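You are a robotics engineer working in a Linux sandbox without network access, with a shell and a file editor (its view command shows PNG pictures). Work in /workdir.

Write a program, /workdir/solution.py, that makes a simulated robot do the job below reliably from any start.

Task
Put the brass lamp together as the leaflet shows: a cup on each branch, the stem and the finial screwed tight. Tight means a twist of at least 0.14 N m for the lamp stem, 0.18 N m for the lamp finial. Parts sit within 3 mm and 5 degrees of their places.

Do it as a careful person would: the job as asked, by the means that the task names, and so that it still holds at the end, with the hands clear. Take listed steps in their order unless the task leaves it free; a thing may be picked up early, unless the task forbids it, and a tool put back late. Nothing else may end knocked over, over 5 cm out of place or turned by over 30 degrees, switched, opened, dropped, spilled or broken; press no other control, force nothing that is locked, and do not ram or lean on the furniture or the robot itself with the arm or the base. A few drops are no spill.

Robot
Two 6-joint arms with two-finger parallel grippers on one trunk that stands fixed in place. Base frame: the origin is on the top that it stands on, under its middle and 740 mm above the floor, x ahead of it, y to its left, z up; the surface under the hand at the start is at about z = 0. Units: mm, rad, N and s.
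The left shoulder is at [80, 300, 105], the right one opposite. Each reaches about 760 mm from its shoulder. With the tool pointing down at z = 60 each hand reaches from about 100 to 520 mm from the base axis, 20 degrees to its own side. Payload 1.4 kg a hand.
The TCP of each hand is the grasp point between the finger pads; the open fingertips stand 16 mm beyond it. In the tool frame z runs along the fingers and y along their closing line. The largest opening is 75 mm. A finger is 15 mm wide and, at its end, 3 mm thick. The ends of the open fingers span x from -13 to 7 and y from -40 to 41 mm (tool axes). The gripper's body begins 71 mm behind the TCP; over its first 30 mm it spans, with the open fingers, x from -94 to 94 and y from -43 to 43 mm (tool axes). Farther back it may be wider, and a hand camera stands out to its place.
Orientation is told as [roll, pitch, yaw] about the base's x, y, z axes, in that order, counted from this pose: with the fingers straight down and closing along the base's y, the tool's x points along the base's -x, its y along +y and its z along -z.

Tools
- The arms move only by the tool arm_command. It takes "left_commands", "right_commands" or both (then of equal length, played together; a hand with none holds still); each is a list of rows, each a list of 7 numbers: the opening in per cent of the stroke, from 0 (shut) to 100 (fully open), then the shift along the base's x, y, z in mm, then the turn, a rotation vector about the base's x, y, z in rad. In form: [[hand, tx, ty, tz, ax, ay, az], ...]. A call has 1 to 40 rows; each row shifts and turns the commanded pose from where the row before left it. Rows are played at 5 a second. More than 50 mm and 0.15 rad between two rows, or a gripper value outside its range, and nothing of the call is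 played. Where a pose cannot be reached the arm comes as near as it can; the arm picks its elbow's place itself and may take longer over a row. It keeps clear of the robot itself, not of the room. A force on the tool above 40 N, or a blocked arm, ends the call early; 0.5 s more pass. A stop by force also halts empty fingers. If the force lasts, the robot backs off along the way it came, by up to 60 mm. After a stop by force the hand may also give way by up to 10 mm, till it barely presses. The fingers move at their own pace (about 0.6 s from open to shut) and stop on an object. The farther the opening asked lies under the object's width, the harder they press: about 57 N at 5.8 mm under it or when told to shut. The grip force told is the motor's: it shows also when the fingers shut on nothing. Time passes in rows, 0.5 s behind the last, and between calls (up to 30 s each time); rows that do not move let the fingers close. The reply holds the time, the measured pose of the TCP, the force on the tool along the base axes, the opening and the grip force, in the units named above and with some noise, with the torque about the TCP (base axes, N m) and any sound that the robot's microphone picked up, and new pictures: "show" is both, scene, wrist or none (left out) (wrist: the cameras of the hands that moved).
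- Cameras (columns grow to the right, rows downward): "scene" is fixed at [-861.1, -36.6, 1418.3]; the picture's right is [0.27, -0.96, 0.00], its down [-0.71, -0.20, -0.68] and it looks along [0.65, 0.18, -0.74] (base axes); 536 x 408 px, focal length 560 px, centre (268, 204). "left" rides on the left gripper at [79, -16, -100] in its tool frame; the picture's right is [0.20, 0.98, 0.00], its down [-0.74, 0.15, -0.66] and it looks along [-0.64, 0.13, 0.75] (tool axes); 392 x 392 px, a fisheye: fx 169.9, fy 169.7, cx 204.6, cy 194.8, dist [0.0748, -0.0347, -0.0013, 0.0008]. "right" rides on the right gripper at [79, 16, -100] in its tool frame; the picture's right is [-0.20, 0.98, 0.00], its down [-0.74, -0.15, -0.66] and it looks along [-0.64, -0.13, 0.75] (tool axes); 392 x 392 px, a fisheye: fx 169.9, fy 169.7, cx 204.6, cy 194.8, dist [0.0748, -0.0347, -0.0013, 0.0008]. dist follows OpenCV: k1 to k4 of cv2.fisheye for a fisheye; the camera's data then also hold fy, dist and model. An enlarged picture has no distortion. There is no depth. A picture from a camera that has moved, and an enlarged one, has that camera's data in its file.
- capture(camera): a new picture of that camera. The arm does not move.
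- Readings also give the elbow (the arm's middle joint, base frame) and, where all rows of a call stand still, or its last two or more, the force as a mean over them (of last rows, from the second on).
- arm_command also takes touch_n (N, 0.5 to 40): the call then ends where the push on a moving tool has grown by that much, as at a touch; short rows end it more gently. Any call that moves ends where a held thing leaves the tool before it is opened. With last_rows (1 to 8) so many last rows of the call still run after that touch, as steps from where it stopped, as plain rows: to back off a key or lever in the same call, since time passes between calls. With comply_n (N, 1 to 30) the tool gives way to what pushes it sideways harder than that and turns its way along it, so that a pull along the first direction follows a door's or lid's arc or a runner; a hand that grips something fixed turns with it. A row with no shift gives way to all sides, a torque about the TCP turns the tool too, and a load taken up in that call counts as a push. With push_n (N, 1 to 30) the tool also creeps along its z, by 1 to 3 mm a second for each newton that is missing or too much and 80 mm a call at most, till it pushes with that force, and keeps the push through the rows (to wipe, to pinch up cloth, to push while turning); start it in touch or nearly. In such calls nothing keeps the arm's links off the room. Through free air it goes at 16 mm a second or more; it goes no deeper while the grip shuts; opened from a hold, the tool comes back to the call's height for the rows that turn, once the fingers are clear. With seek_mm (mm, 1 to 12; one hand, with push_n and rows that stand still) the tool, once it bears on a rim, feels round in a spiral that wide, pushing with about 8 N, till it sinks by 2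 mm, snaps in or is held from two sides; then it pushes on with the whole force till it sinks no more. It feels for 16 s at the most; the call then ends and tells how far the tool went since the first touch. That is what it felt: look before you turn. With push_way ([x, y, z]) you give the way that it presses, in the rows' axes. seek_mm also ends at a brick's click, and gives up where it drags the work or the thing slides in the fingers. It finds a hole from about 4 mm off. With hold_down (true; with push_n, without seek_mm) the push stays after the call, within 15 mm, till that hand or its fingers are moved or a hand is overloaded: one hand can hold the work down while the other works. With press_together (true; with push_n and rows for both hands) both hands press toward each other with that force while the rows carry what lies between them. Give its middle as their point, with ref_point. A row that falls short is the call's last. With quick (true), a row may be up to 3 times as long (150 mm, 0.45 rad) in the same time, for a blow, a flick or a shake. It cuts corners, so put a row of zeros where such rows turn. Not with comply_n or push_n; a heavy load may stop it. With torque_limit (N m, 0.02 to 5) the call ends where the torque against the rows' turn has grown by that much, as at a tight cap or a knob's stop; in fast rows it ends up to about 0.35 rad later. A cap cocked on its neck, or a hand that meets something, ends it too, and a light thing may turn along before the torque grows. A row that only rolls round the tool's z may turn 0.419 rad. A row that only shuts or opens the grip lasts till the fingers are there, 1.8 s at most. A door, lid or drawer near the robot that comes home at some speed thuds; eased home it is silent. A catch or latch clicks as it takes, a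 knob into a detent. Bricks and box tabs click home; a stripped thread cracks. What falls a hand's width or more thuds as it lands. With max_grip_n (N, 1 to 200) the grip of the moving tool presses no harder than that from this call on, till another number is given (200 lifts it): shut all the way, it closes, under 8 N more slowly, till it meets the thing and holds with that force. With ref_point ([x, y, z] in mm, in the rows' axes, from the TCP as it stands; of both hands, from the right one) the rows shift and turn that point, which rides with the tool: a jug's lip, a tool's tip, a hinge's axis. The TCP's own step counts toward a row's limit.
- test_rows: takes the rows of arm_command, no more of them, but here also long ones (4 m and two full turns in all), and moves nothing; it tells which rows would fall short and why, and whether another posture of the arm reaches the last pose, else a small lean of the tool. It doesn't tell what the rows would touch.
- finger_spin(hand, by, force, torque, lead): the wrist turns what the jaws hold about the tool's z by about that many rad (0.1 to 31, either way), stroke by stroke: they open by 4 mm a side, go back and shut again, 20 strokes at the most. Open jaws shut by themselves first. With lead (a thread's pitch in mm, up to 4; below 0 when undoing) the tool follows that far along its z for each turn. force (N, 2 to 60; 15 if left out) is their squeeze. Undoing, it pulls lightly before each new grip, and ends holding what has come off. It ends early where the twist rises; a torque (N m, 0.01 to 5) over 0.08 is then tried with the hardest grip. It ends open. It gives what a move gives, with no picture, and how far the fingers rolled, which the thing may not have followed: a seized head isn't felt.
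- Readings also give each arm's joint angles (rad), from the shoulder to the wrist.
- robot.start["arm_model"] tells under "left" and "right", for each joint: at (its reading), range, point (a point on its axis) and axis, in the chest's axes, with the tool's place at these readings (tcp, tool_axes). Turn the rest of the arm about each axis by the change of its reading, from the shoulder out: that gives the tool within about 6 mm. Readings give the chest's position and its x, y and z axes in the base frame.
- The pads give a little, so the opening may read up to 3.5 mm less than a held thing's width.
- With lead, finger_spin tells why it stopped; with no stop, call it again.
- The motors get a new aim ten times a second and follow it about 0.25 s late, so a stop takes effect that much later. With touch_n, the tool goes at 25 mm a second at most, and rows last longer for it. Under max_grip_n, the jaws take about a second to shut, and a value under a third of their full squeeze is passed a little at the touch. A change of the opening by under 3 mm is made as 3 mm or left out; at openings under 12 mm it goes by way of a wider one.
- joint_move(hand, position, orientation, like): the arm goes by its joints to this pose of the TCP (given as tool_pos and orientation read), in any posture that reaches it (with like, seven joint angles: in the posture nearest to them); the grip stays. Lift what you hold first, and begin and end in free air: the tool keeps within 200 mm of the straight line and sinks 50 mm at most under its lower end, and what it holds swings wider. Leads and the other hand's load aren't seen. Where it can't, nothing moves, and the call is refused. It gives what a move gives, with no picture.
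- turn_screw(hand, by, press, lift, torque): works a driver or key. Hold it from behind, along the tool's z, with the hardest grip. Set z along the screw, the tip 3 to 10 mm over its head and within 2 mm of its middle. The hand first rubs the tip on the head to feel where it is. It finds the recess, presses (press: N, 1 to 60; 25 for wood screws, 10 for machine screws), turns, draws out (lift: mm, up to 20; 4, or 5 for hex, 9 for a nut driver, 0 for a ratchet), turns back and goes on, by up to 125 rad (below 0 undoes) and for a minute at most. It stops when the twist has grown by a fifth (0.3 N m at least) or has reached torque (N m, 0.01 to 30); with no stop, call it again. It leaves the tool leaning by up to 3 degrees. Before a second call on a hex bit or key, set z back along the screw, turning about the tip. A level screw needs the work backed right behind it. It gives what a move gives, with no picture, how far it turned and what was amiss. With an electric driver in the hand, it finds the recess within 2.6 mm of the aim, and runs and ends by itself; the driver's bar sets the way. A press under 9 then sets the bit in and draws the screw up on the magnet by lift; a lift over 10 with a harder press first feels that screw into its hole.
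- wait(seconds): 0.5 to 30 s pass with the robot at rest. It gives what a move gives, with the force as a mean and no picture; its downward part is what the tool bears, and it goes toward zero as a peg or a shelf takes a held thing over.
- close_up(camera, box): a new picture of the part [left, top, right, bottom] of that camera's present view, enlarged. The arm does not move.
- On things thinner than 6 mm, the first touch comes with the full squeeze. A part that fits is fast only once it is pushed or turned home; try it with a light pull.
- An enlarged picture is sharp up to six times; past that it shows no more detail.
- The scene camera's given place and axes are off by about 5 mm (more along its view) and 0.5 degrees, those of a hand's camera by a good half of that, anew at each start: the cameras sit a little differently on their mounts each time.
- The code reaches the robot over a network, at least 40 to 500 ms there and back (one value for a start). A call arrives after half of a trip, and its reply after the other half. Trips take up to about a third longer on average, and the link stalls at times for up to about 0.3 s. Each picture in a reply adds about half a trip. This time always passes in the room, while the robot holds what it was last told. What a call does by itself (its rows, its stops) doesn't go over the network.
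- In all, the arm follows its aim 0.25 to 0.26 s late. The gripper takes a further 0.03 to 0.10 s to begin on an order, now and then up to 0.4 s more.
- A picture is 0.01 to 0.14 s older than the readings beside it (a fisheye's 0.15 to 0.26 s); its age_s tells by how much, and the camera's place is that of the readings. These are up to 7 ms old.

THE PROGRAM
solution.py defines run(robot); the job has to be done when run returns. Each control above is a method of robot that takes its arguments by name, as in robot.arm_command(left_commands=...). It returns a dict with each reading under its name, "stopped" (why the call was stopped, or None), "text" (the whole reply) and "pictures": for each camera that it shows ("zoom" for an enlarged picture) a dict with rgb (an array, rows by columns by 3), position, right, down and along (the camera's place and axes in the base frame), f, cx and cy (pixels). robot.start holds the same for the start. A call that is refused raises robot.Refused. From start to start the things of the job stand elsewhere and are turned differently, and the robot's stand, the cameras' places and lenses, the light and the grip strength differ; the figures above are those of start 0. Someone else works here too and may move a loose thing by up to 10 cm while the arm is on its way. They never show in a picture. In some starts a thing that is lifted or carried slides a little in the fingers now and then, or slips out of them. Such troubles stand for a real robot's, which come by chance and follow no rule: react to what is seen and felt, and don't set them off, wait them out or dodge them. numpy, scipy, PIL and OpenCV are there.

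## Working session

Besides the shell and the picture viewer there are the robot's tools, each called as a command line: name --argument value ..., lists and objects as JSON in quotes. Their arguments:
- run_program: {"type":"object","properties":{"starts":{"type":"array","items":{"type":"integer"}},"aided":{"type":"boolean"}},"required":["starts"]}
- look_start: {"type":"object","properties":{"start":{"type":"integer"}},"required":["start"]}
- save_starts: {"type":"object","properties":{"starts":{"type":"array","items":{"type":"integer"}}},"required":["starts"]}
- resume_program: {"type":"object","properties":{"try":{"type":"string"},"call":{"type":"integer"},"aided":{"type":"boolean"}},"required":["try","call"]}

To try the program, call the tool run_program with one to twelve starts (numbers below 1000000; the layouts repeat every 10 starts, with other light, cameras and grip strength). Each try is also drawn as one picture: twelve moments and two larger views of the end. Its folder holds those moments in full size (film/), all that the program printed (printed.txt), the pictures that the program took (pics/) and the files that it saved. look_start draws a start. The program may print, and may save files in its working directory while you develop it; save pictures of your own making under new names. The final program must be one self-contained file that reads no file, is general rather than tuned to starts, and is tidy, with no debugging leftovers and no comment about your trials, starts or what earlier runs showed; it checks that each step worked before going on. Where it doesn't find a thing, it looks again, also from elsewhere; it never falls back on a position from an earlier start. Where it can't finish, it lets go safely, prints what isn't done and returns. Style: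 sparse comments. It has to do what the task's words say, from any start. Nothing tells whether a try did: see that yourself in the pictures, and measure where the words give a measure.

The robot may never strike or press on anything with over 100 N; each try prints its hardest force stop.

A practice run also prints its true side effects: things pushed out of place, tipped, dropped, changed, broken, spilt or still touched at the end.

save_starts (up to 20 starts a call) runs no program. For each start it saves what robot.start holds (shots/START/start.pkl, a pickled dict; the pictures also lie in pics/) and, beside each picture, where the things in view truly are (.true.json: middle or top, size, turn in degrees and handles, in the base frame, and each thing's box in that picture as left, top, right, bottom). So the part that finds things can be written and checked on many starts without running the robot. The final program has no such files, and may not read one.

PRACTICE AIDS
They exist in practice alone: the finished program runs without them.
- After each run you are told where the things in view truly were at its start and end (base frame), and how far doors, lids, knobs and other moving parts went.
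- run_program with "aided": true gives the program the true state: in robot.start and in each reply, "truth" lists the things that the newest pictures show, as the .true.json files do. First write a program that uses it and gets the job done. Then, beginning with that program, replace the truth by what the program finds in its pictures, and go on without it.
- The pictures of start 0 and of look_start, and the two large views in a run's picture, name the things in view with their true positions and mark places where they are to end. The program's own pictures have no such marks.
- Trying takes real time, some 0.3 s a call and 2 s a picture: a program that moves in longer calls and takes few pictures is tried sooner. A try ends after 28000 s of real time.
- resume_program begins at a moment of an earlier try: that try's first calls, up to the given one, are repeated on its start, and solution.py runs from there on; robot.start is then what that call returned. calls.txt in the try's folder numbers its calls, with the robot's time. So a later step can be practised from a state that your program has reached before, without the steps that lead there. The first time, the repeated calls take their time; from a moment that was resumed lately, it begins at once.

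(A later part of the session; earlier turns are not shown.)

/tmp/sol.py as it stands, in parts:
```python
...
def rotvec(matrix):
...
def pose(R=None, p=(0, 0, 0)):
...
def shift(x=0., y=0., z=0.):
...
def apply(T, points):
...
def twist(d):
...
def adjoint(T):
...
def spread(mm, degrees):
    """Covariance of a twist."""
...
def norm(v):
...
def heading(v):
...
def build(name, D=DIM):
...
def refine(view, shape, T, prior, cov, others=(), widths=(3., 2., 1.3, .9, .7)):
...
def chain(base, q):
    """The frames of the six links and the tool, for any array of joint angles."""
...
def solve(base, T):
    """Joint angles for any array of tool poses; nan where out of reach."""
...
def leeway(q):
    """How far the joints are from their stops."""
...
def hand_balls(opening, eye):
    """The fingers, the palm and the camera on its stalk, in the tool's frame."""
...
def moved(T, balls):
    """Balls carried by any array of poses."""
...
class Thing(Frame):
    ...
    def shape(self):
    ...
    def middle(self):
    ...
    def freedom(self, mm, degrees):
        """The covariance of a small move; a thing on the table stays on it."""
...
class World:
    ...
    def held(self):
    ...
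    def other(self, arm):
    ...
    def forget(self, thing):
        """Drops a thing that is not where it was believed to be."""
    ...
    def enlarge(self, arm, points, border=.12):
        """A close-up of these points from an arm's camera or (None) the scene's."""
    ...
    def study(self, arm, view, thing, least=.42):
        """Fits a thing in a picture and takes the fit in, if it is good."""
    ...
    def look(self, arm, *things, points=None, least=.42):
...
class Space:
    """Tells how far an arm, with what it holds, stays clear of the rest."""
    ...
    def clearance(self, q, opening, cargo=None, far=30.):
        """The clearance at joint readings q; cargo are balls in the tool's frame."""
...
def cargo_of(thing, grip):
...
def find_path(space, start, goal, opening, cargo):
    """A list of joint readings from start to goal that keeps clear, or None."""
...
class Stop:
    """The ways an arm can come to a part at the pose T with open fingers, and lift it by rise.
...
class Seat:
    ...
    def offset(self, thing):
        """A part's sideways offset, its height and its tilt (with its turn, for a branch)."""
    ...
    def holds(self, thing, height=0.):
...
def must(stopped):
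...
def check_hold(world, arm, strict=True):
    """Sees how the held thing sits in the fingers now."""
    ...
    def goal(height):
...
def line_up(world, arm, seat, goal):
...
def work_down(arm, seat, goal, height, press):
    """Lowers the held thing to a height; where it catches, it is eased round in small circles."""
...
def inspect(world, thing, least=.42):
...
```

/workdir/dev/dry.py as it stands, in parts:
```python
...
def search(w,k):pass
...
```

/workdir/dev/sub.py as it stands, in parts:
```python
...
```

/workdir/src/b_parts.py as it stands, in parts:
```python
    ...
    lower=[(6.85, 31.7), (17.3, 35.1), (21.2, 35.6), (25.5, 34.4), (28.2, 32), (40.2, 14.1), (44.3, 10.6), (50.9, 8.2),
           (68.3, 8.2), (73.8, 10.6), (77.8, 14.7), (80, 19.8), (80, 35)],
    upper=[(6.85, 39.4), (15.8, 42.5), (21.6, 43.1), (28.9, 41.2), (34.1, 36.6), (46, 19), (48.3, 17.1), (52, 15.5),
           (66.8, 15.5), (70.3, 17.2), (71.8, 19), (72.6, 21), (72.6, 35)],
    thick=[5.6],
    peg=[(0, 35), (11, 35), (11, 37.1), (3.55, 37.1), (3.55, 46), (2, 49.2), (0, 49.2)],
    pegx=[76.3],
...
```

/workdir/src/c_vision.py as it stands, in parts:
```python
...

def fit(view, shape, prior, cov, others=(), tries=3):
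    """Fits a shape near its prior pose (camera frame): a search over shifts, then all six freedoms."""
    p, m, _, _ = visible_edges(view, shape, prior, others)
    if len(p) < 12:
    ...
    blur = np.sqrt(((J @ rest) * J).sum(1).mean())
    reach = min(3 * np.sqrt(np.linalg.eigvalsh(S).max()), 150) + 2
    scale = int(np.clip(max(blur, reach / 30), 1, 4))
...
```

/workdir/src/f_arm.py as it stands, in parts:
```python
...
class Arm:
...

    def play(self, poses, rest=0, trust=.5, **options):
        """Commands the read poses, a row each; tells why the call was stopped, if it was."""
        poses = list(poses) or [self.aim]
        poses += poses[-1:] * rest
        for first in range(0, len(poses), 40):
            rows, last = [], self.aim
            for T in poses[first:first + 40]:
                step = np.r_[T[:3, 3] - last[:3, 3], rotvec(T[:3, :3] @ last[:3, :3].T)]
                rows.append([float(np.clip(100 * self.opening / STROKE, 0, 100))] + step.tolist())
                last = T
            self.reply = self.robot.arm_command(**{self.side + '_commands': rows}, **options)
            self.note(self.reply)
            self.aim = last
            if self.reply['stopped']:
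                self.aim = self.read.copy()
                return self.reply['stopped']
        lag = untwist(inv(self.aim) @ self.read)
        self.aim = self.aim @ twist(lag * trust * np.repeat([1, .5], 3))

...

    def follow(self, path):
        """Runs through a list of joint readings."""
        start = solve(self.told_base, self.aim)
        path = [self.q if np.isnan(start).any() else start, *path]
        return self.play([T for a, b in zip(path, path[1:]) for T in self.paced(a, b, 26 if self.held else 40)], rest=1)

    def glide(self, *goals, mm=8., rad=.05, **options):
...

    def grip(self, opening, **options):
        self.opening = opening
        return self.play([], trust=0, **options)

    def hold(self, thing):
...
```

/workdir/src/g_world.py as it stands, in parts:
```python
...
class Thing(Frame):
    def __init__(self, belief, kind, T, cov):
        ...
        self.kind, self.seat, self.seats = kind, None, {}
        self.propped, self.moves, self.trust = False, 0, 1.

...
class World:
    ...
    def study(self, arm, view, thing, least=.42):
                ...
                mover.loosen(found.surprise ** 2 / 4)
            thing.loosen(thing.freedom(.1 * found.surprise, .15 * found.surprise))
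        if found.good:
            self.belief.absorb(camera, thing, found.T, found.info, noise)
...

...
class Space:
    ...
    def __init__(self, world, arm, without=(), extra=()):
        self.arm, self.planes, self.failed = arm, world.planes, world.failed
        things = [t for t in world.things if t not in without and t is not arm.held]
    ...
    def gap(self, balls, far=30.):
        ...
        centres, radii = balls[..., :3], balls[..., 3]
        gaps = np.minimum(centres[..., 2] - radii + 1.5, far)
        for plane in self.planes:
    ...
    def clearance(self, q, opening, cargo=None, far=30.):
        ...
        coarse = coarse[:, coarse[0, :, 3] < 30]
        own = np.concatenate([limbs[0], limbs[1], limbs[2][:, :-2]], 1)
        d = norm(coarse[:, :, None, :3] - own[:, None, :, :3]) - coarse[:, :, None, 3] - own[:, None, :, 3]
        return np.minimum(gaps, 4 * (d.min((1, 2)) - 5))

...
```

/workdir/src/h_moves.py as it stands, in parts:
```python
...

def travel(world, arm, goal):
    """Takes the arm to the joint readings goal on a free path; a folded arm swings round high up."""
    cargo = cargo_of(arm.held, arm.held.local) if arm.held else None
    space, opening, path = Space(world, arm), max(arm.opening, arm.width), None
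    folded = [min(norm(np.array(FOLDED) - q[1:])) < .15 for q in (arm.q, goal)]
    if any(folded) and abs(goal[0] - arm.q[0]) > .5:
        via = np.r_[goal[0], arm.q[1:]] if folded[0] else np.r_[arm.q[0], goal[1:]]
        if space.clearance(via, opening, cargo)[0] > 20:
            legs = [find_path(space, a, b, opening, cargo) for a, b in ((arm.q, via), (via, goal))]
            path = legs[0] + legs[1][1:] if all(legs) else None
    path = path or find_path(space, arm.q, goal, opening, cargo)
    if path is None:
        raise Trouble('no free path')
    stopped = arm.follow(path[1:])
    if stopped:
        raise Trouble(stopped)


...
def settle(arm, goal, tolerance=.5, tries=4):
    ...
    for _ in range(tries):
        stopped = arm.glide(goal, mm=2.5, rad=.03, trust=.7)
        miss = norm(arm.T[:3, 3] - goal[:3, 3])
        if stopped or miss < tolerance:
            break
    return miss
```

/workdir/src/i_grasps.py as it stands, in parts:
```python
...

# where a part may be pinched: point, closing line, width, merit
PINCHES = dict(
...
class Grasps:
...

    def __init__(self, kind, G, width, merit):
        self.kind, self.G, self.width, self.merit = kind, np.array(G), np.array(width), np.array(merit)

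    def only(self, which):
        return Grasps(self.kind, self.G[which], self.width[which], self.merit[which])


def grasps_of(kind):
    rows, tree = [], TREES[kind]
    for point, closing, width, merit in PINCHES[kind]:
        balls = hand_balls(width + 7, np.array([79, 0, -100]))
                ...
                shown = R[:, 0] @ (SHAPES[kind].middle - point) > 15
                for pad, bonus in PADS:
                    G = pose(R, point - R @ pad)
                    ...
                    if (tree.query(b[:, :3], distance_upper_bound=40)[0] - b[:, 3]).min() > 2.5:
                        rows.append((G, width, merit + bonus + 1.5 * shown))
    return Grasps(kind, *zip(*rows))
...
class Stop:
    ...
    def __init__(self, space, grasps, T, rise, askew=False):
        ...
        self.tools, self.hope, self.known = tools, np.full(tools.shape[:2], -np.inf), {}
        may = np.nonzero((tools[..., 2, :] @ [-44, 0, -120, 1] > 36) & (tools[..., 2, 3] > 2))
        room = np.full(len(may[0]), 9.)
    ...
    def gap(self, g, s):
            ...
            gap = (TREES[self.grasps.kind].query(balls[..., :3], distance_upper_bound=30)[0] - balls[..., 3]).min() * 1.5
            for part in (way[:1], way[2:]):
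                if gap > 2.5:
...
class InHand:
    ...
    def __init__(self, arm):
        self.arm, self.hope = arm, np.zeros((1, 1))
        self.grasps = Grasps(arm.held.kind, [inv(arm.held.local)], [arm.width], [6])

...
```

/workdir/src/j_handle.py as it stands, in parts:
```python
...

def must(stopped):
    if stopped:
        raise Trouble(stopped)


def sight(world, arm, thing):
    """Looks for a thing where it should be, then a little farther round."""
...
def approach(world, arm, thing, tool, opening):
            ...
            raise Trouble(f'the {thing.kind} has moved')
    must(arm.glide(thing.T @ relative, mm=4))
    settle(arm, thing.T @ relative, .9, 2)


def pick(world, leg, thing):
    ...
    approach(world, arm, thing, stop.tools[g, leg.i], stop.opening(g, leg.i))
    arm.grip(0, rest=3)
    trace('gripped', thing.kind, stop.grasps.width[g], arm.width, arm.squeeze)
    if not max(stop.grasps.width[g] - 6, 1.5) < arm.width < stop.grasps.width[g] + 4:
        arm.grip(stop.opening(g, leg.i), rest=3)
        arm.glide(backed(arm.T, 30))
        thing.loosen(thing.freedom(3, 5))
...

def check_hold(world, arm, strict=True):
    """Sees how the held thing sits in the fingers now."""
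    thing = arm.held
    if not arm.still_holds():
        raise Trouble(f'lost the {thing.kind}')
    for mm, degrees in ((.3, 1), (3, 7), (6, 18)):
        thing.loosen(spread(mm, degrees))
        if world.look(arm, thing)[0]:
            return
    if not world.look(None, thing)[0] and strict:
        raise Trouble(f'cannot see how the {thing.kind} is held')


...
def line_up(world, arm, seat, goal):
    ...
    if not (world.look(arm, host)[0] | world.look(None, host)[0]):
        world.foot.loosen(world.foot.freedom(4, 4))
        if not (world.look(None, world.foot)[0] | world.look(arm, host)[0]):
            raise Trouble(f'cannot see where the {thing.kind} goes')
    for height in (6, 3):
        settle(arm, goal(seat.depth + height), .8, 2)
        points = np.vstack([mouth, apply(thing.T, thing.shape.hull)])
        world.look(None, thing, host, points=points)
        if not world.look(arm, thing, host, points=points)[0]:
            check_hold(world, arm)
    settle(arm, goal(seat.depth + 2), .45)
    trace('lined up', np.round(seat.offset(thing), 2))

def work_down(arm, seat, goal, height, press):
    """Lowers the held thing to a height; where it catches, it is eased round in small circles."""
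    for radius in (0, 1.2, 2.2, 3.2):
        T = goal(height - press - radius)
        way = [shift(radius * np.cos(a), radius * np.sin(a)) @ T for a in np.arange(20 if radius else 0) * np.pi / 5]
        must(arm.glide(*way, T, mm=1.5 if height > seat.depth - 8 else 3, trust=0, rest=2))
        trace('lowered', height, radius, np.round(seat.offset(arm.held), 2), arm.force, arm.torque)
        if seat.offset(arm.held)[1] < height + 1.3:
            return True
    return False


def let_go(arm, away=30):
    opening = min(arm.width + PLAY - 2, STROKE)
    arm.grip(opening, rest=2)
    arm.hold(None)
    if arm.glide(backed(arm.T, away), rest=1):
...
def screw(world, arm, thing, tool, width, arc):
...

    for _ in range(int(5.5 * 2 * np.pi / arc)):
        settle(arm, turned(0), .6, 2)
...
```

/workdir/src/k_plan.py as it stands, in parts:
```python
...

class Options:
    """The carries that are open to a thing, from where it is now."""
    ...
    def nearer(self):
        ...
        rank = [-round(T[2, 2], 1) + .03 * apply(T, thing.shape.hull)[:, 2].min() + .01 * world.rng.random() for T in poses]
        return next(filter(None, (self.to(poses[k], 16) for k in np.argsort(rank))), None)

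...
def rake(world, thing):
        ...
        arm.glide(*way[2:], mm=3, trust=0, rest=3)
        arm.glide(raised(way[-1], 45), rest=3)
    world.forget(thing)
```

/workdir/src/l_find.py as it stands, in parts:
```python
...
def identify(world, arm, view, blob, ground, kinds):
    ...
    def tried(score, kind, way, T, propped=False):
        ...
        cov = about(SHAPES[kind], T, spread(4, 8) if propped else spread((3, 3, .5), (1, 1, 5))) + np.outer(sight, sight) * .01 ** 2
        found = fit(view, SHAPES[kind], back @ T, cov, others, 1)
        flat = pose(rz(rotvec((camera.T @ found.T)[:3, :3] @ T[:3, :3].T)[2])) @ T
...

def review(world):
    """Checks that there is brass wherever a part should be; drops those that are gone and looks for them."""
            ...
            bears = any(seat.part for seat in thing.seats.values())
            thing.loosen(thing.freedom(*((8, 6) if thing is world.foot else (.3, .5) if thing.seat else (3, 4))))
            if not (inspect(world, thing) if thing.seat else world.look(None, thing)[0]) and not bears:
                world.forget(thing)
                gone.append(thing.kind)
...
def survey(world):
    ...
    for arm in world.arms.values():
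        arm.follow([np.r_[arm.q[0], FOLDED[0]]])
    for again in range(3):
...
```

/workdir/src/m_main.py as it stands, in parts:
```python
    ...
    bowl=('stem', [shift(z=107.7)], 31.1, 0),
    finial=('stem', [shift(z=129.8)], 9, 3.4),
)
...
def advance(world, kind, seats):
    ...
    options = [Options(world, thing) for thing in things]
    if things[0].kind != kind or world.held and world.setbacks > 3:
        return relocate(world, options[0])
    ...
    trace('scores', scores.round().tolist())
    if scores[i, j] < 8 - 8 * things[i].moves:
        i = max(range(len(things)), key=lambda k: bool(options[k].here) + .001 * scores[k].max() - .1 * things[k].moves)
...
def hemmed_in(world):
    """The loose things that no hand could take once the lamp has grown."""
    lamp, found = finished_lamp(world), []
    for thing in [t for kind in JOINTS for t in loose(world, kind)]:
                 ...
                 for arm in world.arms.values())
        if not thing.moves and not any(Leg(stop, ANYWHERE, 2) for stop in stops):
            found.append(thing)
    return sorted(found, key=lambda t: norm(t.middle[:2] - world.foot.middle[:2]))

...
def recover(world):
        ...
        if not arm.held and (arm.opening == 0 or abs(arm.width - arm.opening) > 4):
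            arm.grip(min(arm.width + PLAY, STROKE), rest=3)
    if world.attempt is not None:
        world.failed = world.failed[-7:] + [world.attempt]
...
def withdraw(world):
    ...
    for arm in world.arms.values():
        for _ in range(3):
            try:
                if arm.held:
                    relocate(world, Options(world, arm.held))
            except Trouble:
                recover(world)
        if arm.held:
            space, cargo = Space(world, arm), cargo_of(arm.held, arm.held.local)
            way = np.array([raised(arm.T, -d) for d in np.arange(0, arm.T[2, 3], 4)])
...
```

```bash
cd /workdir/dev; export OMP_NUM_THREADS=1; python selfc.py; cat > t.py <<'E'
from selfc import *
R=[];OK=[]
for side,op,eye,path,k in D:
    if k<=10:continue
    if k<40:R.append(pairs(side,op,eye,path[k]))
    for j in range(10,min(k,40),3):OK.append(pairs(side,op,eye,path[j]))
def m(p,M):return min(v-M[b] for (a,b),v in p.items() if a in('finger','palm','stalk','cam'))
for M in [(5,5,5,10),(30,14,5,20),(40,14,5,20),(44,18,5,22),(48,18,8,22),(52,20,10,25)]:
    M=dict(zip(('l0','l1','l2','mast'),M))
    print(M,'missed',np.mean([m(p,M)>.6 for p in R]).round(3),'needless',np.mean([m(p,M)<.6 for p in OK]).round(2))
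for side,op,eye,path,k in D[:400:6]:
    if 10<k<40:
        F=chain(shift(60,300*SIDES[side],105),path[k]);hb=moved(F[6],hand_balls(op,eye));c=moved(F[0],LIMBS[0]);d=cdist(hb[:,:3],c[:,:3])-hb[:,3:]-c[:,3];i=d.min(1).argmin()
        p=pairs(side,op,eye,path[k]);key=min(p,key=p.get)
        if key[1]=='l0':print(key[0],(hb[i]-[60,300*SIDES[side],0,0]).round(),round(d.min()),end=' | ')
E
python t.py
```

```text
Counter({"the arm would meet the robot's body": 487, "the arm would meet the robot's body early": 102, 'none': 100, 'the arm would meet the other arm early': 9, 'the arm would meet the other arm': 2})
('cam', 'l0') 129 [-4.  0.  6. 22. 45.]
('finger', 'mast') 86 [-21. -11.  -6.   2.  33.]
('cam', 'l1') 56 [-4. -1.  6. 12. 46.]
('finger', 'l0') 165 [-14.   2.  10.  25.  43.]
('body', 'l2') 2 [33. 33. 36. 38. 39.]
('stalk', 'l0') 2 [4. 4. 5. 5. 5.]
('cam', 'mast') 6 [-4. -3. -2.  1.  2.]
('palm', 'l0') 13 [-0.  5.  9. 17. 17.]
('body', 'l0') 5 [5. 5. 5. 8. 9.]
('l3', 'mast') 16 [-20. -18. -11.   2.  18.]
('body', 'mast') 4 [-14. -14.  -8.  -2.  -1.]
('l2', 'mast') 1 [-8. -8. -8. -8. -8.]
('palm', 'mast') 1 [-3. -3. -3. -3. -3.]
{'l0': 5, 'l1': 5, 'l2': 5, 'mast': 10} missed 0.599 needless 0.12
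{'l0': 30, 'l1': 14, 'l2': 5, 'mast': 20} missed 0.095 needless 0.44
{'l0': 40, 'l1': 14, 'l2': 5, 'mast': 20} missed 0.035 needless 0.59
{'l0': 44, 'l1': 18, 'l2': 5, 'mast': 22} missed 0.023 needless 0.67
{'l0': 48, 'l1': 18, 'l2': 8, 'mast': 22} missed 0.01 needless 0.74
{'l0': 52, 'l1': 20, 'l2': 10, 'mast': 25} missed 0.01 needless 0.78
cam [-28. -71.  93.  17.] 4 | finger [ 49. -26.   4.  10.] 2 | finger [ 49. -28. 140.  10.] 7 | finger [  8. -72. 120.  10.] 8 | finger [ 66.  22. 103.   5.] 8 | finger [-10.  68.  69.  10.] 7 | palm [ 69.  72. 104.  12.] 30 | cam [ 63. -43. 102.  17.] 5 | finger [50. 79. 90. 10.] 28 | palm [ 68.  65. 129.  12.] 30 | palm [-64. -62. 133.  12.] 27 | cam [  5.  71. 124.  17.] 2 | finger [-39.  21.   8.   2.] -1 | finger [ 43.  14. 161.  10.] 10 | palm [60. 87. 65. 12.] 42 | finger [51. 65. 89. 10.] 17 | cam [ 43.  52. 130.  17.] -1 | cam [-26.  48. 153.  17.] 6 | palm [65. 48. 84. 12.] 17 | finger [39. 82. 56. 10.] 30 | cam [ 50. -56. 129.  17.] 7 | finger [-58. -72.  90.  10.] 27 | cam [ 45. -36. 147.  17.] 0 | finger [-41. -44. 138.   7.] 8 | finger [-71.  20. 120.  10.] 12 | finger [42.  0. 13.  2.] -5 | cam [-50.  50.  82.  17.] 2 | cam [ 36. -51. 145.  17.] 6 | palm [ 75.  29. 154.  12.] 28 | cam [53. 76. 51. 17.] 25 | finger [ 72. -27. 147.  10.] 22 | cam [33. 74. 71. 17.] 11 | finger [73. 52. 58. 10.] 29 | 
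```

```bash
cd /workdir/dev; export OMP_NUM_THREADS=1; sed -n 50,62p geo1.py; cat > t.py <<'E'
exec(open('geo1.py').read().split("if __name__")[0].split("\nn=")[0].split("\nD=")[0])
from show import mont
D=dict(DIM);D['peg']=[(0,31),(4.4,31),(11,35),(11,37.1),(3.55,37.1),(3.55,46),(2,49.2),(0,49.2)]
D['lower']=DIM['lower'][:-1]+[(80,31)];D['upper']=DIM['upper'][:-1]+[(72.6,31)]
L=loadlog('../runs/022_start43');obs=[]
for i,e in enumerate(L):
    if e['kind']=='branch' and e['side']=='left' and e['q']>.68 and e['T'][2,3]<190 and 'prior' in e:
        v,o=logview(e);obs.append([v,e['T'],e['T'],spread(2,2),o])
obs=obs[-40::2];print(len(obs))
KEYS['branch']=['peg','pegx']
D=optimise('branch',D,obs,(3,2,2,1.4,1,1,.8))
if isinstance(D,tuple):D=D[0]
print(np.round(D['peg'],2).tolist(),D['pegx'])
ims=[]
for i in (121,156):
    v,o=logview(L[i]);sh=build('branch',D);f=refine(v,sh,L[i]['T'],L[i]['T'],spread(2,2),o);ims.append(draw(v,[(sh,f.T)],2,o));print(f.quality)
mont(ims,2,'/workdir/view/a.png')
E
python t.py
```

```text
            H+=S.T@(S*wt[:,None])-B.T@Ai@B;g+=S.T@(wt*r)-B.T@Ai@gp
        d=np.clip(np.linalg.solve(H,g),-1,1);D=change(D,P,d)
    print(n,'q',np.round(np.mean(Q),2),'last step',np.abs(d).max().round(2))
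    for key in KEYS.get(n,[n]):print('    %s=%s,'%(key,str([tuple(x) if isinstance(x,list) else x for x in D[key].round(2).tolist()])))
    return D
def sheet(n,D,obs,k=3,size=480):
    ims=[];sh=build(n,D)
    for o in obs[:k]:
        im=draw(o[0],[(sh,o[1])],2,o[4],crop=True);s=min(size/im.shape[1],size/im.shape[0]);ims.append(cv2.resize(im,None,fx=s,fy=s,interpolation=cv2.INTER_AREA if s<1 else cv2.INTER_CUBIC))
    return ims
def scene_obs(n):
    G=pickle.load(open('/workdir/dev/geo0.pkl','rb'))[n];qm=np.median([e[3] for e in G])
    G=sorted([e for e in G if e[3]>.85*qm],key=lambda e:e[2][2,3])[:25]
20
branch q 0.75 last step 0.09
    peg=[(0.0, 30.87), (4.79, 30.87), (10.94, 34.93), (10.94, 37.0), (3.55, 37.0), (3.55, 45.97), (1.9, 49.06), (0.0, 49.06)],
    pegx=[76.38],
[[0.0, 30.87], [4.79, 30.87], [10.94, 34.93], [10.94, 37.0], [3.55, 37.0], [3.55, 45.97], [1.9, 49.06], [0.0, 49.06]] [76.38]
0.7479281969329197
0.7194120311615886
```

View /workdir/view/a.png

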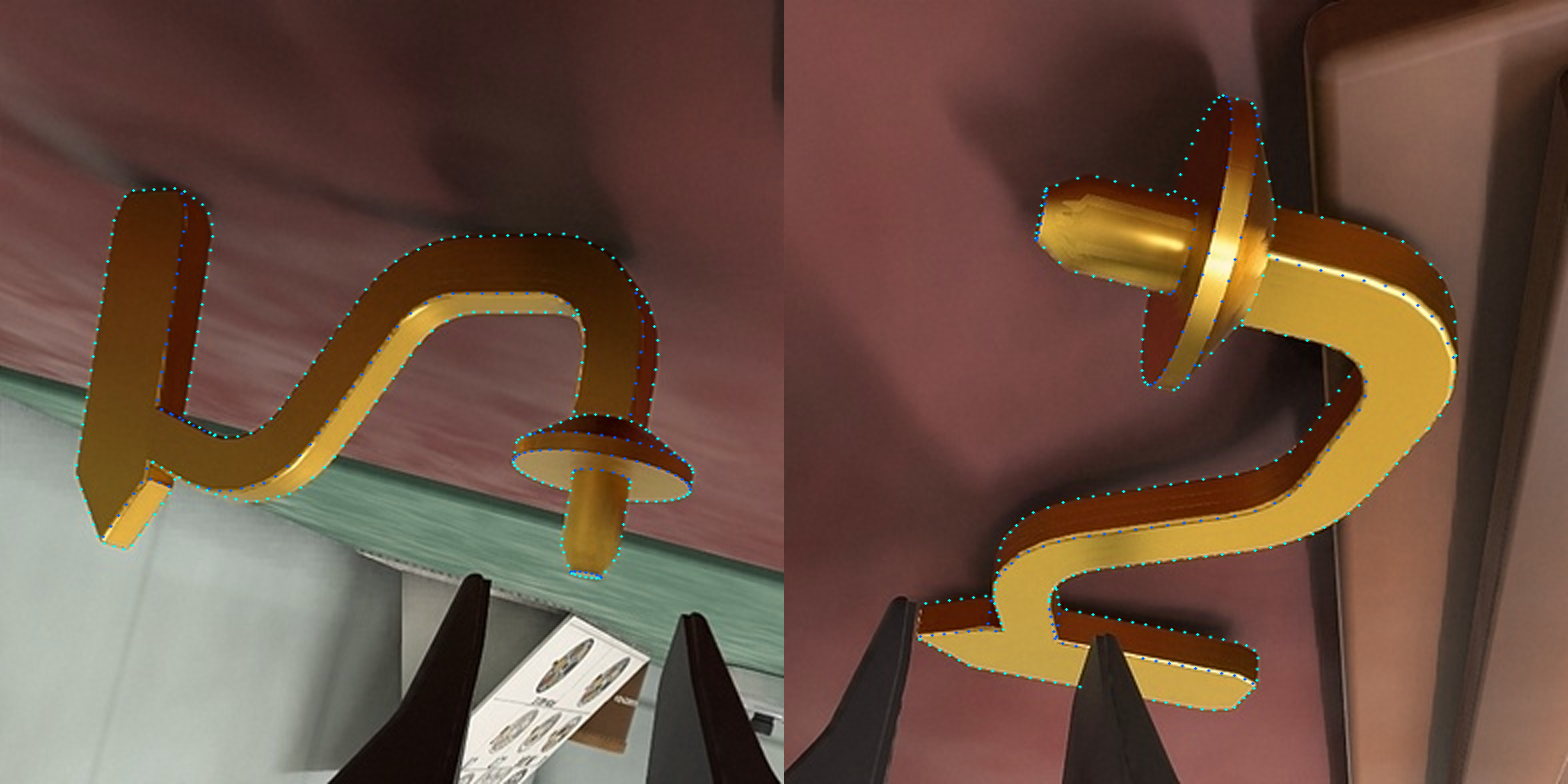

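```bash
cd /workdir/dev; cp -r ../src src_bak2; cat > e1.py <<'E'
from sub import sub
# parts
sub('b_parts',"(80, 19.8), (80, 35)]","(80, 19.8), (80, 30.9)]")
sub('b_parts',"(72.6, 21), (72.6, 35)]","(72.6, 21), (72.6, 30.9)]")
sub('b_parts',"peg=[(0, 35), (11, 35),","peg=[(0, 30.9), (4.8, 30.9), (11, 35),")
sub('m_main',"finial=('stem', [shift(z=129.8)], 9, 3.4)","finial=('stem', [shift(z=129.8)], 9, 6.8)")

# vision: several starts along the widest remaining doubt
sub('c_vision','''def fit(view, shape, prior, cov, others=(), tries=3):
    """Fits a shape near its prior pose (camera frame): a search over shifts, then all six freedoms."""
''','''def fit(view, shape, prior, cov, others=(), tries=3, fan=True):
    """Fits a shape near its prior pose (camera frame): a search over turns and shifts, then all six freedoms."""
''')
sub('c_vision','''    reach = min(3 * np.sqrt''','''    if fan and blur > 7:
        widest = rest @ J.T @ np.linalg.eigh(J @ rest @ J.T)[1][:, -1] if len(J) < 6 else widest_doubt(rest, J)
        fits = [fit(view, shape, prior @ twist(k * widest), cov - .85 * np.outer(widest, widest), others, 2, False)
                for k in (0, -.7, .7, -1.5, 1.5)]
        return max(fits, key=lambda f: f.quality * f.count ** .2)
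    reach = min(3 * np.sqrt''')
sub('c_vision','''        widest = rest @ J.T @ np.linalg.eigh(J @ rest @ J.T)[1][:, -1] if len(J) < 6 else widest_doubt(rest, J)
''','''        size, axes = np.linalg.eigh(rest)
        root = axes * np.sqrt(np.maximum(size, 0))
        widest = root @ np.linalg.svd(J @ root, full_matrices=False)[2][0]
''')
sub('l_find',"found = fit(view, SHAPES[kind], back @ T, cov, others, 1)","found = fit(view, SHAPES[kind], back @ T, cov, others, 1, False)")

# arm
sub('f_arm','''    def play(self, poses, rest=0, trust=.5, **options):
        """Commands the read poses, a row each; tells why the call was stopped, if it was."""
        poses = list(poses) or [self.aim]
        poses += poses[-1:] * rest
        for first in range(0, len(poses), 40):
            rows, last = [], self.aim
            for T in poses[first:first + 40]:
                step = np.r_[T[:3, 3] - last[:3, 3], rotvec(T[:3, :3] @ last[:3, :3].T)]
                rows.append([float(np.clip(100 * self.opening / STROKE, 0, 100))] + step.tolist())
                last = T
            self.reply = self.robot.arm_command(**{self.side + '_commands': rows}, **options)
            self.note(self.reply)
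            self.aim = last
            if self.reply['stopped']:
                self.aim = self.read.copy()
                return self.reply['stopped']
        lag''','''    def rows(self, poses, openings=None):
        """The argument that commands these read poses, a row each."""
        per_cent = np.clip(100 * np.broadcast_to(openings or self.opening, len(poses)) / STROKE, 0, 100)
        return {self.side + '_commands': [np.r_[hand, b[:3, 3] - a[:3, 3], rotvec(b[:3, :3] @ a[:3, :3].T)].tolist()
                                          for hand, a, b in zip(per_cent, [self.aim] + poses, poses)]}

    def send(self, poses, openings=None, **options):
        reply = self.robot.arm_command(**self.rows(poses, openings), **options)
        self.note(reply)
        stopped = reply['stopped'] or next((key for key in reply if 'out of reach' in key), None)
        self.aim = self.read.copy() if stopped else poses[-1]
        return stopped

    def accepts(self, poses):
        """Tells whether the robot would go all the way through these read poses."""
        some = poses[::-1][::1 + len(poses) // 38][::-1]
        return not any('fall short' in key for key in self.robot.test_rows(**self.rows(some)))

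    def play(self, poses, rest=0, trust=.5, **options):
        """Commands the read poses, a row each; tells why the call was stopped, if it was."""
        poses = poses + poses[-1:] * rest
        for first in range(0, len(poses), 40):
            if stopped := self.send(poses[first:first + 40], **options):
                return stopped
        lag''')
sub('f_arm','''    def follow(self, path):
        """Runs through a list of joint readings."""
        start = solve(self.told_base, self.aim)
        path = [self.q if np.isnan(start).any() else start, *path]
        return self.play([T for a, b in zip(path, path[1:]) for T in self.paced(a, b, 26 if self.held else 40)], rest=1)
''','''    def course(self, path):
        """The read poses that lead through a list of joint readings."""
        start = solve(self.told_base, self.aim)
        path = [self.q if np.isnan(start).any() else start, *path]
        return [T for a, b in zip(path, path[1:]) for T in self.paced(a, b, 26 if self.held else 40)]
''')
sub('l_find',"arm.follow([np.r_[arm.q[0], FOLDED[0]]])","arm.play(arm.course([np.r_[arm.q[0], FOLDED[0]]]), rest=1)")
sub('f_arm','''    def grip(self, opening, **options):
        self.opening = opening
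        return self.play([], trust=0, **options)
''','''    def open(self, opening):
        self.opening = min(opening, STROKE)
        self.send([self.aim] * 3)

    def shut(self, width):
        """Closes gently on something of this width, then grips; tells whether it is there."""
        self.opening = 0
        self.send([self.aim] * 5, [width + 4, max(width - 2.5, 0), 0, 0, 0])
        trace('gripped', width, self.width, self.squeeze)
        return max(width - 6, 1.5) < self.width < width + 4
''')
sub('h_moves','''    space, opening, path = Space(world, arm), max(arm.opening, arm.width), None
    folded = [min(norm(np.array(FOLDED) - q[1:])) < .15 for q in (arm.q, goal)]
    if any(folded) and abs(goal[0] - arm.q[0]) > .5:
        via = np.r_[goal[0], arm.q[1:]] if folded[0] else np.r_[arm.q[0], goal[1:]]
        if space.clearance(via, opening, cargo)[0] > 20:
            legs = [find_path(space, a, b, opening, cargo) for a, b in ((arm.q, via), (via, goal))]
            path = legs[0] + legs[1][1:] if all(legs) else None
    path = path or find_path(space, arm.q, goal, opening, cargo)
    if path is None:
        raise Trouble('no free path')
    stopped = arm.follow(path[1:])
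    if stopped:
        raise Trouble(stopped)
''','''    space, opening = Space(world, arm), max(arm.opening, arm.width)
    folded = [min(norm(np.array(FOLDED) - q[1:])) < .15 for q in (arm.q, goal)]
    via = np.r_[goal[0], arm.q[1:]] if folded[0] else np.r_[arm.q[0], goal[1:]]
    for space.shy in (0, 12, 25):
        path = None
        if any(folded) and abs(goal[0] - arm.q[0]) > .5 and space.clearance(via, opening, cargo)[0] > 20:
            legs = [find_path(space, a, b, opening, cargo) for a, b in ((arm.q, via), (via, goal))]
            path = legs[0] + legs[1][1:] if all(legs) else None
        path = path or find_path(space, arm.q, goal, opening, cargo)
        if path is None:
            break
        poses = arm.course(path[1:])
        if arm.accepts(poses):
            return must(arm.play(poses, rest=1))
        trace('refused path', space.shy)
    raise Trouble('no free path')
''')
sub('j_handle','''def must(stopped):
    if stopped:
        raise Trouble(stopped)


''','')
sub('h_moves','''def travel(world''','''def must(stopped):
    if stopped:
        raise Trouble(stopped)


def travel(world''')
sub('h_moves','''        stopped = arm.glide(goal, mm=2.5, rad=.03, trust=.7)
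        miss = norm(arm.T[:3, 3] - goal[:3, 3])
        if stopped or miss < tolerance:
            break
    return miss
''','''        must(arm.glide(goal, mm=2.5, rad=.03, trust=.7))
        if norm(arm.T[:3, 3] - goal[:3, 3]) < tolerance:
            break
''')

# room
sub('g_world',"self.arm, self.planes, self.failed = arm, world.planes, world.failed","self.arm, self.planes, self.failed, self.shy = arm, world.planes, world.failed, 0")
sub('g_world',"gaps = np.minimum(centres[..., 2] - radii + 1.5, far)","gaps = np.minimum(centres[..., 2] - radii + np.where((radii > 0) & (radii < 4), 4, 1.5), far)")
sub('g_world','''        own = np.concatenate([limbs[0], limbs[1], limbs[2][:, :-2]], 1)
        d = norm(coarse[:, :, None, :3] - own[:, None, :, :3]) - coarse[:, :, None, 3] - own[:, None, :, 3]
        return np.minimum(gaps, 4 * (d.min((1, 2)) - 5))''','''        # the robot keeps a margin of its own round its body
        own = [limbs[0], limbs[1], limbs[2][:, :-2], np.broadcast_to(MAST[:8], (len(q), 8, 4))]
        own = np.concatenate([b + [0, 0, 0, m + self.shy] for b, m in zip(own, (30, 13, 5, 18))], 1)
        d = norm(coarse[:, :, None, :3] - own[:, None, :, :3]) - coarse[:, :, None, 3] - own[:, None, :, 3]
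        return np.minimum(gaps, 4 * d.min((1, 2)))''')
sub('g_world','''            thing.loosen(thing.freedom(.1 * found.surprise, .15 * found.surprise))
''','''            if arm and thing.kind in MASS and not thing.parent and found.surprise > 4.5:
                thing.propped = True
                thing.loosen(thing.freedom(2, 3))
            thing.loosen(thing.freedom(.1 * found.surprise, .15 * found.surprise))
''')
sub('g_world',"self.propped, self.moves, self.trust = False, 0, 1.","self.propped, self.handy, self.moves, self.trust = False, False, 0, 1.")

# grasps
s=open('/workdir/src/i_grasps.py').read()
a=s.index('# where a part may');b=s.index('SPINS =')
s=s[:a]+'''# where a part may be pinched: point, closing line, width, how far the faces reach round the point, merit
PINCHES = dict(
    branch=[((0, 0, 39), EY, 5.6, 5, 6), ((21, 0, 39), EY, 5.6, 3, 2), ((76.3, 0, 24), EY, 5.6, 3, -2),
            ((76.3, 0, 24), EX, 7.4, 2, -3), ((0, 0, 22), EX, 13.7, 2.5, -1),
            ((21, 0, 39.3), EZ, 7.4, 2, -2), ((59, 0, 11.8), EZ, 7.3, 2.5, -2)]
    + [((76.3, 0, 36), rz(a * DEG) @ EX, 22, 0, -abs(a) / 20) for a in (-60, -30, 0, 30, 60, 90)]
    + [((76.3, 0, 43.5), rz(a * DEG) @ EX, 7.1, .5, -5) for a in range(0, 180, 45)],
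    cup=[((0, 0, 28.5), EY, 45.5, 3, 4), ((0, 0, 3), EY, 23.8, 2, -6)],
    dish=[((0, 0, 6), EY, 59, 3, 4)],
    spacer=[((0, 0, 11), EY, 35.6, 2, 4), ((11, 0, 11), EZ, 22, 2, -3)],
    bowl=[((0, 0, 16), EY, 22, 2, 4)],
    stem=[((0, 0, 46), EY, 29, 2, 4), ((0, 0, 74), EY, 27.8, 1, 0), ((0, 0, 6), EY, 32, 2, -4), ((0, 0, 100), EY, 7, 1, -9)],
    finial=[((0, 0, 8), EY, 26, 2, 4), ((0, 0, 32), EY, 23.6, 1, 1), ((0, 0, 29), EZ, 58, 1, -7)],
)
# where on the pads: point in the tool's frame, its distance from their edges, merit
PADS = (((1, 0, 4), 6.3, 2), ((3, 0, 9), 4.3, 1), ((4, 0, 12.3), 3.3, -1), ((4.8, 0, 14.3), 1.7, -4))
'''+s[b:]
open('/workdir/src/i_grasps.py','w').write(s)
sub('i_grasps',"for point, closing, width, merit in PINCHES[kind]:","for point, closing, width, slack, merit in PINCHES[kind]:")
sub('i_grasps',"for pad, bonus in PADS:","for pad, edge, bonus in PADS:")
sub('i_grasps',"rows.append((G, width, merit + bonus + 1.5 * shown))","rows.append((G, width, merit + bonus + 1.5 * shown - 4 * max(4.3 - edge - slack, 0)))")
sub('i_grasps','''    def __init__(self, kind, G, width, merit):
        self.kind, self.G, self.width, self.merit = kind, np.array(G), np.array(width), np.array(merit)

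    def only(self, which):
        return Grasps(self.kind, self.G[which], self.width[which], self.merit[which])
''','''    def __init__(self, kind, G, width, merit, taken=False):
        self.kind, self.G, self.width, self.merit, self.taken = kind, np.array(G), np.array(width), np.array(merit), taken
''')
sub('i_grasps',"& (tools[..., 2, 3] > 2))","& (tools[..., 2, :] @ [5, 0, 16, 1] > 1))")
sub('i_grasps','''            for part in (way[:1], way[2:]):''','''            gap = max(gap, 6) if self.grasps.taken else gap
            for part in (way[:1], way[2:]):''')
sub('i_grasps',"[arm.width], [6])","[arm.width], [6], True)")

# handling
sub('j_handle','''    must(arm.glide(thing.T @ relative, mm=4))
    settle(arm, thing.T @ relative, .9, 2)
''','''    must(arm.glide(thing.T @ relative, mm=4))
    world.look(arm, thing)
    settle(arm, thing.T @ relative, .8, 3)
''')
sub('j_handle','''    arm.grip(0, rest=3)
    trace('gripped', thing.kind, stop.grasps.width[g], arm.width, arm.squeeze)
    if not max(stop.grasps.width[g] - 6, 1.5) < arm.width < stop.grasps.width[g] + 4:
        arm.grip(stop.opening(g, leg.i), rest=3)
''','''    if not arm.shut(stop.grasps.width[g]):
        arm.open(max(stop.opening(g, leg.i), arm.width + 6))
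''')
sub('j_handle','''def check_hold(world, arm, strict=True):
    """Sees how the held thing sits in the fingers now."""
    thing = arm.held
    if not arm.still_holds():
        raise Trouble(f'lost the {thing.kind}')
    for mm, degrees in ((.3, 1), (3, 7), (6, 18)):
        thing.loosen(spread(mm, degrees))
        if world.look(arm, thing)[0]:
            return
    if not world.look(None, thing)[0] and strict:
        raise Trouble(f'cannot see how the {thing.kind} is held')
''','''def check_hold(world, arm, strict=True, shaken=False):
    """Sees how the held thing sits in the fingers now; it may have slid on the pads or swung between them."""
    thing, seen = arm.held, False
    if not arm.still_holds():
        raise Trouble(f'lost the {thing.kind}')
    for mm, degrees in ((.4, 1.5), (3, 9), (6, 24))[shaken:]:
        A = adjoint(inv(thing.local) @ shift(3, 0, 9))
        if not seen:
            thing.loosen(A @ spread(mm * np.array([1, .3, 1]), degrees * np.array([.35, 1, .35])) @ A.T)
            seen = mm > 1 and world.look(None, thing, least=.5)[0]
            seen = world.look(arm, thing)[0] or seen
    if strict and not seen:
        raise Trouble(f'cannot see how the {thing.kind} is held')
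''')
sub('j_handle','''        world.look(None, thing, host, points=points)
        if not world.look(arm, thing, host, points=points)[0]:
            check_hold(world, arm)
''','''        view = world.enlarge(None, points)
        afar = world.study(None, view, thing)
        world.study(None, view, host)
        if not world.look(arm, thing, host, points=points)[0] or afar.count > 120 and afar.quality < .3:
            check_hold(world, arm, shaken=True)
''')
sub('j_handle','''def work_down(arm, seat, goal, height, press):
    """Lowers the held thing to a height; where it catches, it is eased round in small circles."""
    for radius in (0, 1.2, 2.2, 3.2):
        T = goal(height - press - radius)
        way = [shift(radius * np.cos(a), radius * np.sin(a)) @ T for a in np.arange(20 if radius else 0) * np.pi / 5]
        must(arm.glide(*way, T, mm=1.5 if height > seat.depth - 8 else 3, trust=0, rest=2))
        trace('lowered', height, radius, np.round(seat.offset(arm.held), 2), arm.force, arm.torque)
        if seat.offset(arm.held)[1] < height + 1.3:
            return True
    return False
''','''def work_down(arm, seat, goal, height):
    """Lowers the held thing to a height; where it catches, it is eased round in small circles."""
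    for radius in (0, 1.2, 2.2, 3.2):
        T = goal(height - 1.7 - .7 * radius)
        way = [shift(radius * np.cos(a), radius * np.sin(a)) @ T for a in np.arange(20 if radius else 0) * np.pi / 5]
        must(arm.glide(*way, T, mm=1.5 if height > seat.depth - 10 else 3, trust=0, rest=2))
        trace('lowered', height, radius, np.round(seat.offset(arm.held), 2), arm.force, arm.torque)
        aside, above, _ = seat.offset(arm.held)
        if aside > 4.5 or above < height + 1.3 and (radius or seat.depth - height > 3):
            return aside < 4.5
    return False
''')
sub('j_handle','''    opening = min(arm.width + PLAY - 2, STROKE)
    arm.grip(opening, rest=2)
''','''    arm.open(arm.width + PLAY - 2)
''')
sub('j_handle','''    for _ in range(3):
        line_up(world, arm, seat, goal)
        if work_down(arm, seat, goal, seat.depth - 4, 2) and work_down(arm, seat, goal, seat.bite, 1.5):
            break
        must(arm.glide(goal(seat.depth + 12), mm=3, rest=1))
        arm.loosen(6)
        check_hold(world, arm)
''','''    heights = [h for h in seat.depth - np.array([4, 8, 13, 24, 37, 50]) if h > seat.bite + 2] + [seat.bite]
    for _ in range(2):
        line_up(world, arm, seat, goal)
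        if all(work_down(arm, seat, goal, height) for height in heights):
            break
        must(arm.glide(raised(arm.T, 1), goal(seat.depth + 14), mm=3, rest=1))
        arm.loosen(6)
        check_hold(world, arm, shaken=True)
''')
sub('j_handle',"    for _ in range(int(5.5 * 2 * np.pi / arc)):","    for _ in range(int((seat.bite / PITCH + 3) * 2 * np.pi / arc)):")
sub('j_handle','''        arm.grip(0, rest=3)
        if abs(arm.width - width + 1) > 5:
''','''        if not arm.shut(width):
''')
sub('j_handle',"        arm.grip(opening, rest=2)\n","        arm.open(opening)\n")

# planning
sub('k_plan','''class Options:''','''def dropping_at(arm, spot):
    """Poses over a spot, as low as can be, in which a hand may let go of what it holds."""
    hand = hand_balls(arm.width + PLAY, arm.mount[:3, 3])
    for pitch in np.arange(0, 70, 15) * DEG:
        for roll in np.arange(-90, 91, 30) * DEG:
            tool = pose(rz(heading(spot - arm.base.T[:3, 3])) @ ry(-pitch) @ rz(roll) @ DOWN)
            T, balls = tool @ arm.held.local, moved(tool, hand)
            lowest = min(apply(T, arm.held.shape.hull)[:, 2].min(), (balls[:, 2] - balls[:, 3]).min() - 4)
            yield shift(*spot[:2] - apply(T, arm.held.shape.middle)[:2], -lowest) @ T


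class Options:''')
sub('k_plan','''        return next(filter(None, (self.to(poses[k], 16) for k in np.argsort(rank))), None)''','''        poses = [poses[k] for k in np.argsort(rank)]
        if self.holder:
            drops = [T for spot in places[-2:] for T in dropping_at(self.holder, spot)]
            poses += sorted(drops, key=lambda T: apply(T, thing.shape.hull)[:, 2].min() - 5 * T[2, 2])
        return next(filter(None, (self.to(T, 16) for T in poses)), None)''')
sub('k_plan','''        arm.glide(raised(way[-1], 45), rest=3)
    world.forget(thing)''','''        arm.glide(raised(way[-1], 45), rest=3)
    world.forget(thing)
    search(world, [thing.kind])''')
sub('m_main',"world.held and world.setbacks > 3","world.held and world.setbacks > 1")
sub('m_main',"if scores[i, j] < 8 - 8 * things[i].moves:","if scores[i, j] < 16 - 10 * things[i].moves:")
sub('m_main','''        if not thing.moves and not any(Leg(stop, ANYWHERE, 2) for stop in stops):
            found.append(thing)
    return sorted(found, key=lambda t: norm(t.middle[:2] - world.foot.middle[:2]))''','''        thing.handy = thing.handy or thing.moves > 0 or any(Leg(stop, ANYWHERE, 2) for stop in stops)
    found = [t for kind in JOINTS for t in loose(world, kind) if not t.handy]
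    return sorted(found, key=lambda t: norm(t.middle[:2] - world.foot.middle[:2]))''')
sub('m_main',"lamp, found = finished_lamp(world), []","lamp = finished_lamp(world)")
sub('m_main','''            arm.grip(min(arm.width + PLAY, STROKE), rest=3)
''','''            arm.open(arm.width + PLAY)
        if arm.held:
            way = np.array([raised(arm.T, height) for height in range(0, 96, 6)])
            q = arm.joints(way)
            way, q = way[leeway(q) > 0], q[leeway(q) > 0]
            if len(q) and (k := np.argmax(Space(world, arm).clearance(q, arm.width, cargo_of(arm.held, arm.held.local)) > 9)):
                arm.glide(*way[:k + 1], mm=4, rest=1)
''')
sub('l_find','''            thing.loosen(thing.freedom(*((8, 6) if thing is world.foot else (.3, .5) if thing.seat else (3, 4))))
            if not (inspect(world, thing) if thing.seat else world.look(None, thing)[0]) and not bears:
''','''            if thing.seat or thing is world.foot:
                follow_foot(world)
            thing.loosen(thing.freedom(*((.3, .5) if thing.seat else (3, 4))))
            if not (inspect(world, thing) if thing.seat else world.look(None, thing)[0]) and not bears:
''')
sub('l_find','''def review(world):''','''def follow_foot(world):
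    """Finds the foot anew with the scene camera, in case it has been pushed; its parts ride along."""
    foot, before = world.foot, world.belief.P.copy()
    for mm, degrees in ((1, 1), (8, 6), (45, 12)):
        foot.loosen(foot.freedom(mm, degrees))
        if world.look(None, foot, least=.5)[0]:
            return world.look(None, foot)[0]
    world.belief.P = before
    return False


def review(world):''')
sub('j_handle','''        world.foot.loosen(world.foot.freedom(4, 4))
        if not (world.look(None, world.foot)[0] | world.look(arm, host)[0]):
            raise Trouble(f'cannot see where the {thing.kind} goes')
''','''        before = world.foot.T
        world.foot.loosen(world.foot.freedom(4, 4))
        if not (follow_foot(world) | world.look(arm, host)[0]) or norm(world.foot.T[:3, 3] - before[:3, 3]) > 12:
            raise Trouble(f'cannot see where the {thing.kind} goes')
''')
E
PYTHONPATH=. python e1.py; grep -n "\.grip(\|\.follow(\|\.only(\|\.reply" ../src/*.py; export OMP_NUM_THREADS=1; time python dry.py 0 1 2 3 4 5 6 7 8 9 2>&1 | cut -c1-900
```

```text
Still running in the background as job /tmp/bash_jobs.1000/d1bd54b528d9 (pid 5347).
```

```bash
sleep 45; cat /tmp/bash_jobs.1000/d1bd54b528d9/stdout /tmp/bash_jobs.1000/d1bd54b528d9/stderr; ps aux | grep dry | head -3
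```

```text
agent     5478  0.0  0.0   4320  2676 ?        S    19:28   0:00 grep dry
```

```bash
cd /workdir/dev; export OMP_NUM_THREADS=1; timeout 500 python -m cProfile -o /tmp/prof dry.py 3 | cut -c1-900; python -c "
import pstats;pstats.Stats('/tmp/prof').sort_stats('cumtime').print_stats(28)" | cut -c1-130 | tail -32; cat /tmp/bash_jobs.1000/d1bd54b528d9/stdout
```

```text
3 [] 158s |42s bra:29 bra:22 bra[22]:17 bra(740,250>340,496,7,z0)[22]:15 bra:28 bra(772,394>377,561,7,z0)[22]:9 bra:30 cup:28 cup:28 cup:28 cup:28 cup:27 ste:20 l arc130 w29 dis:22 spa:23 bow:24 fin:20 l arc110 w26

   ncalls  tottime  percall  cumtime  percall filename:lineno(function)
    527/1    0.006    0.000  160.321  160.321 {built-in method builtins.exec}
        1    0.000    0.000  160.321  160.321 dry.py:1(<module>)
        2    0.000    0.000  157.588   78.794 /workdir/src/m_main.py:149(keep_at)
    70884   14.521    0.000  153.605    0.002 /workdir/src/i_grasps.py:98(gap)
      339    0.064    0.000  152.846    0.451 /workdir/src/i_grasps.py:149(__init__)
    16283    0.272    0.000  152.750    0.009 /workdir/src/i_grasps.py:112(best)
       20    0.007    0.000  115.519    5.776 /workdir/src/m_main.py:111(next_step)
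       17    0.002    0.000  114.109    6.712 /workdir/src/m_main.py:34(advance)
       38    0.004    0.000  111.379    2.931 /workdir/src/k_plan.py:52(__init__)
    72674    5.356    0.000   87.272    0.001 /workdir/src/g_world.py:178(clearance)
    72674   42.681    0.001   50.359    0.001 /workdir/src/g_world.py:158(gap)
507732/374660    0.360    0.000   42.498    0.000 {built-in method builtins.any}
        1    0.000    0.000   42.069   42.069 /workdir/src/m_main.py:76(clear_round_foot)
        1    0.003    0.003   42.069   42.069 /workdir/src/m_main.py:64(hemmed_in)
       30    0.000    0.000   42.066    1.402 /workdir/src/m_main.py:71(<genexpr>)
    73676    1.712    0.000   41.673    0.001 /workdir/src/f_arm.py:51(joints)
   145350    0.295    0.000   38.825    0.000 /workdir/src/f_arm.py:47(frames)
   145350    1.102    0.000   31.950    0.000 /workdir/src/f_arm.py:38(offsets)
   220028   10.392    0.000   18.483    0.000 /workdir/src/d_body.py:39(solve)
   290700   10.100    0.000   13.339    0.000 /workdir/src/d_body.py:14(chain)
   145350    2.094    0.000   13.287    0.000 /workdir/src/d_body.py:32(joint_steps)
   145350    1.666    0.000   10.782    0.000 /workdir/src/f_arm.py:28(weight)
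   434881    3.654    0.000    7.327    0.000 /workdir/src/d_body.py:96(moved)
  2064226    6.955    0.000    6.955    0.000 {method 'reduce' of 'numpy.ufunc' objects}
   137150    2.106    0.000    5.224    0.000 /workdir/src/d_body.py:88(hand_balls)
```

```bash
cd /workdir/dev; export OMP_NUM_THREADS=1; cat /tmp/bash_jobs.1000/d1bd54b528d9/stdout; cat > t.py <<'E'
exec(open('dry.py').read().split("if __name__")[0])
w=dry_world(3)
for t in w.things:
    if t.kind not in GRASPS:continue
    for a in w.arms.values():
        t0=time.time();sp=Space(w,a,[t,w.other(a)]);S=Stop(sp,GRASPS[t.kind],t.T,25,True);t1=time.time();L=Leg(S,ANYWHERE)
        if len(S.known)>60:
            why=[]
            for (g,s) in list(S.known)[::max(1,len(S.known)//12)]:
                q=a.joints(S.tools[g,s][None]);op=S.opening(g,s)
                if leeway(q).min()<.03:why.append('ik');continue
                b=a.balls(q,op);n=2*len(FINGER)
                why.append('%d/%d/%d'%(sp.gap(b[:,:-30])[0],sp.gap(b[:,-30:])[0],sp.clearance(q,op)[0]))
            print(t.kind,t.middle.round(),a.side,len(S.known),(S.hope>-99).sum(),'%.1f %.1f'%(t1-t0,time.time()-t1),round(L.score),*why)
E
python t.py
```

```text
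Traceback (most recent call last):
  File "/workdir/dev/t.py", line 1, in <module>
    exec(open('dry.py').read().split("if __name__")[0])
    ~~~~^^^^^^^^^^^^^^^^^^^^^^^^^^^^^^^^^^^^^^^^^^^^^^^
  File "<string>", line 1
    exec(open("lib.py").read());exec(open("sim.py").read().split("
                                                                 ^
SyntaxError: unterminated string literal (detected at line 1)
```

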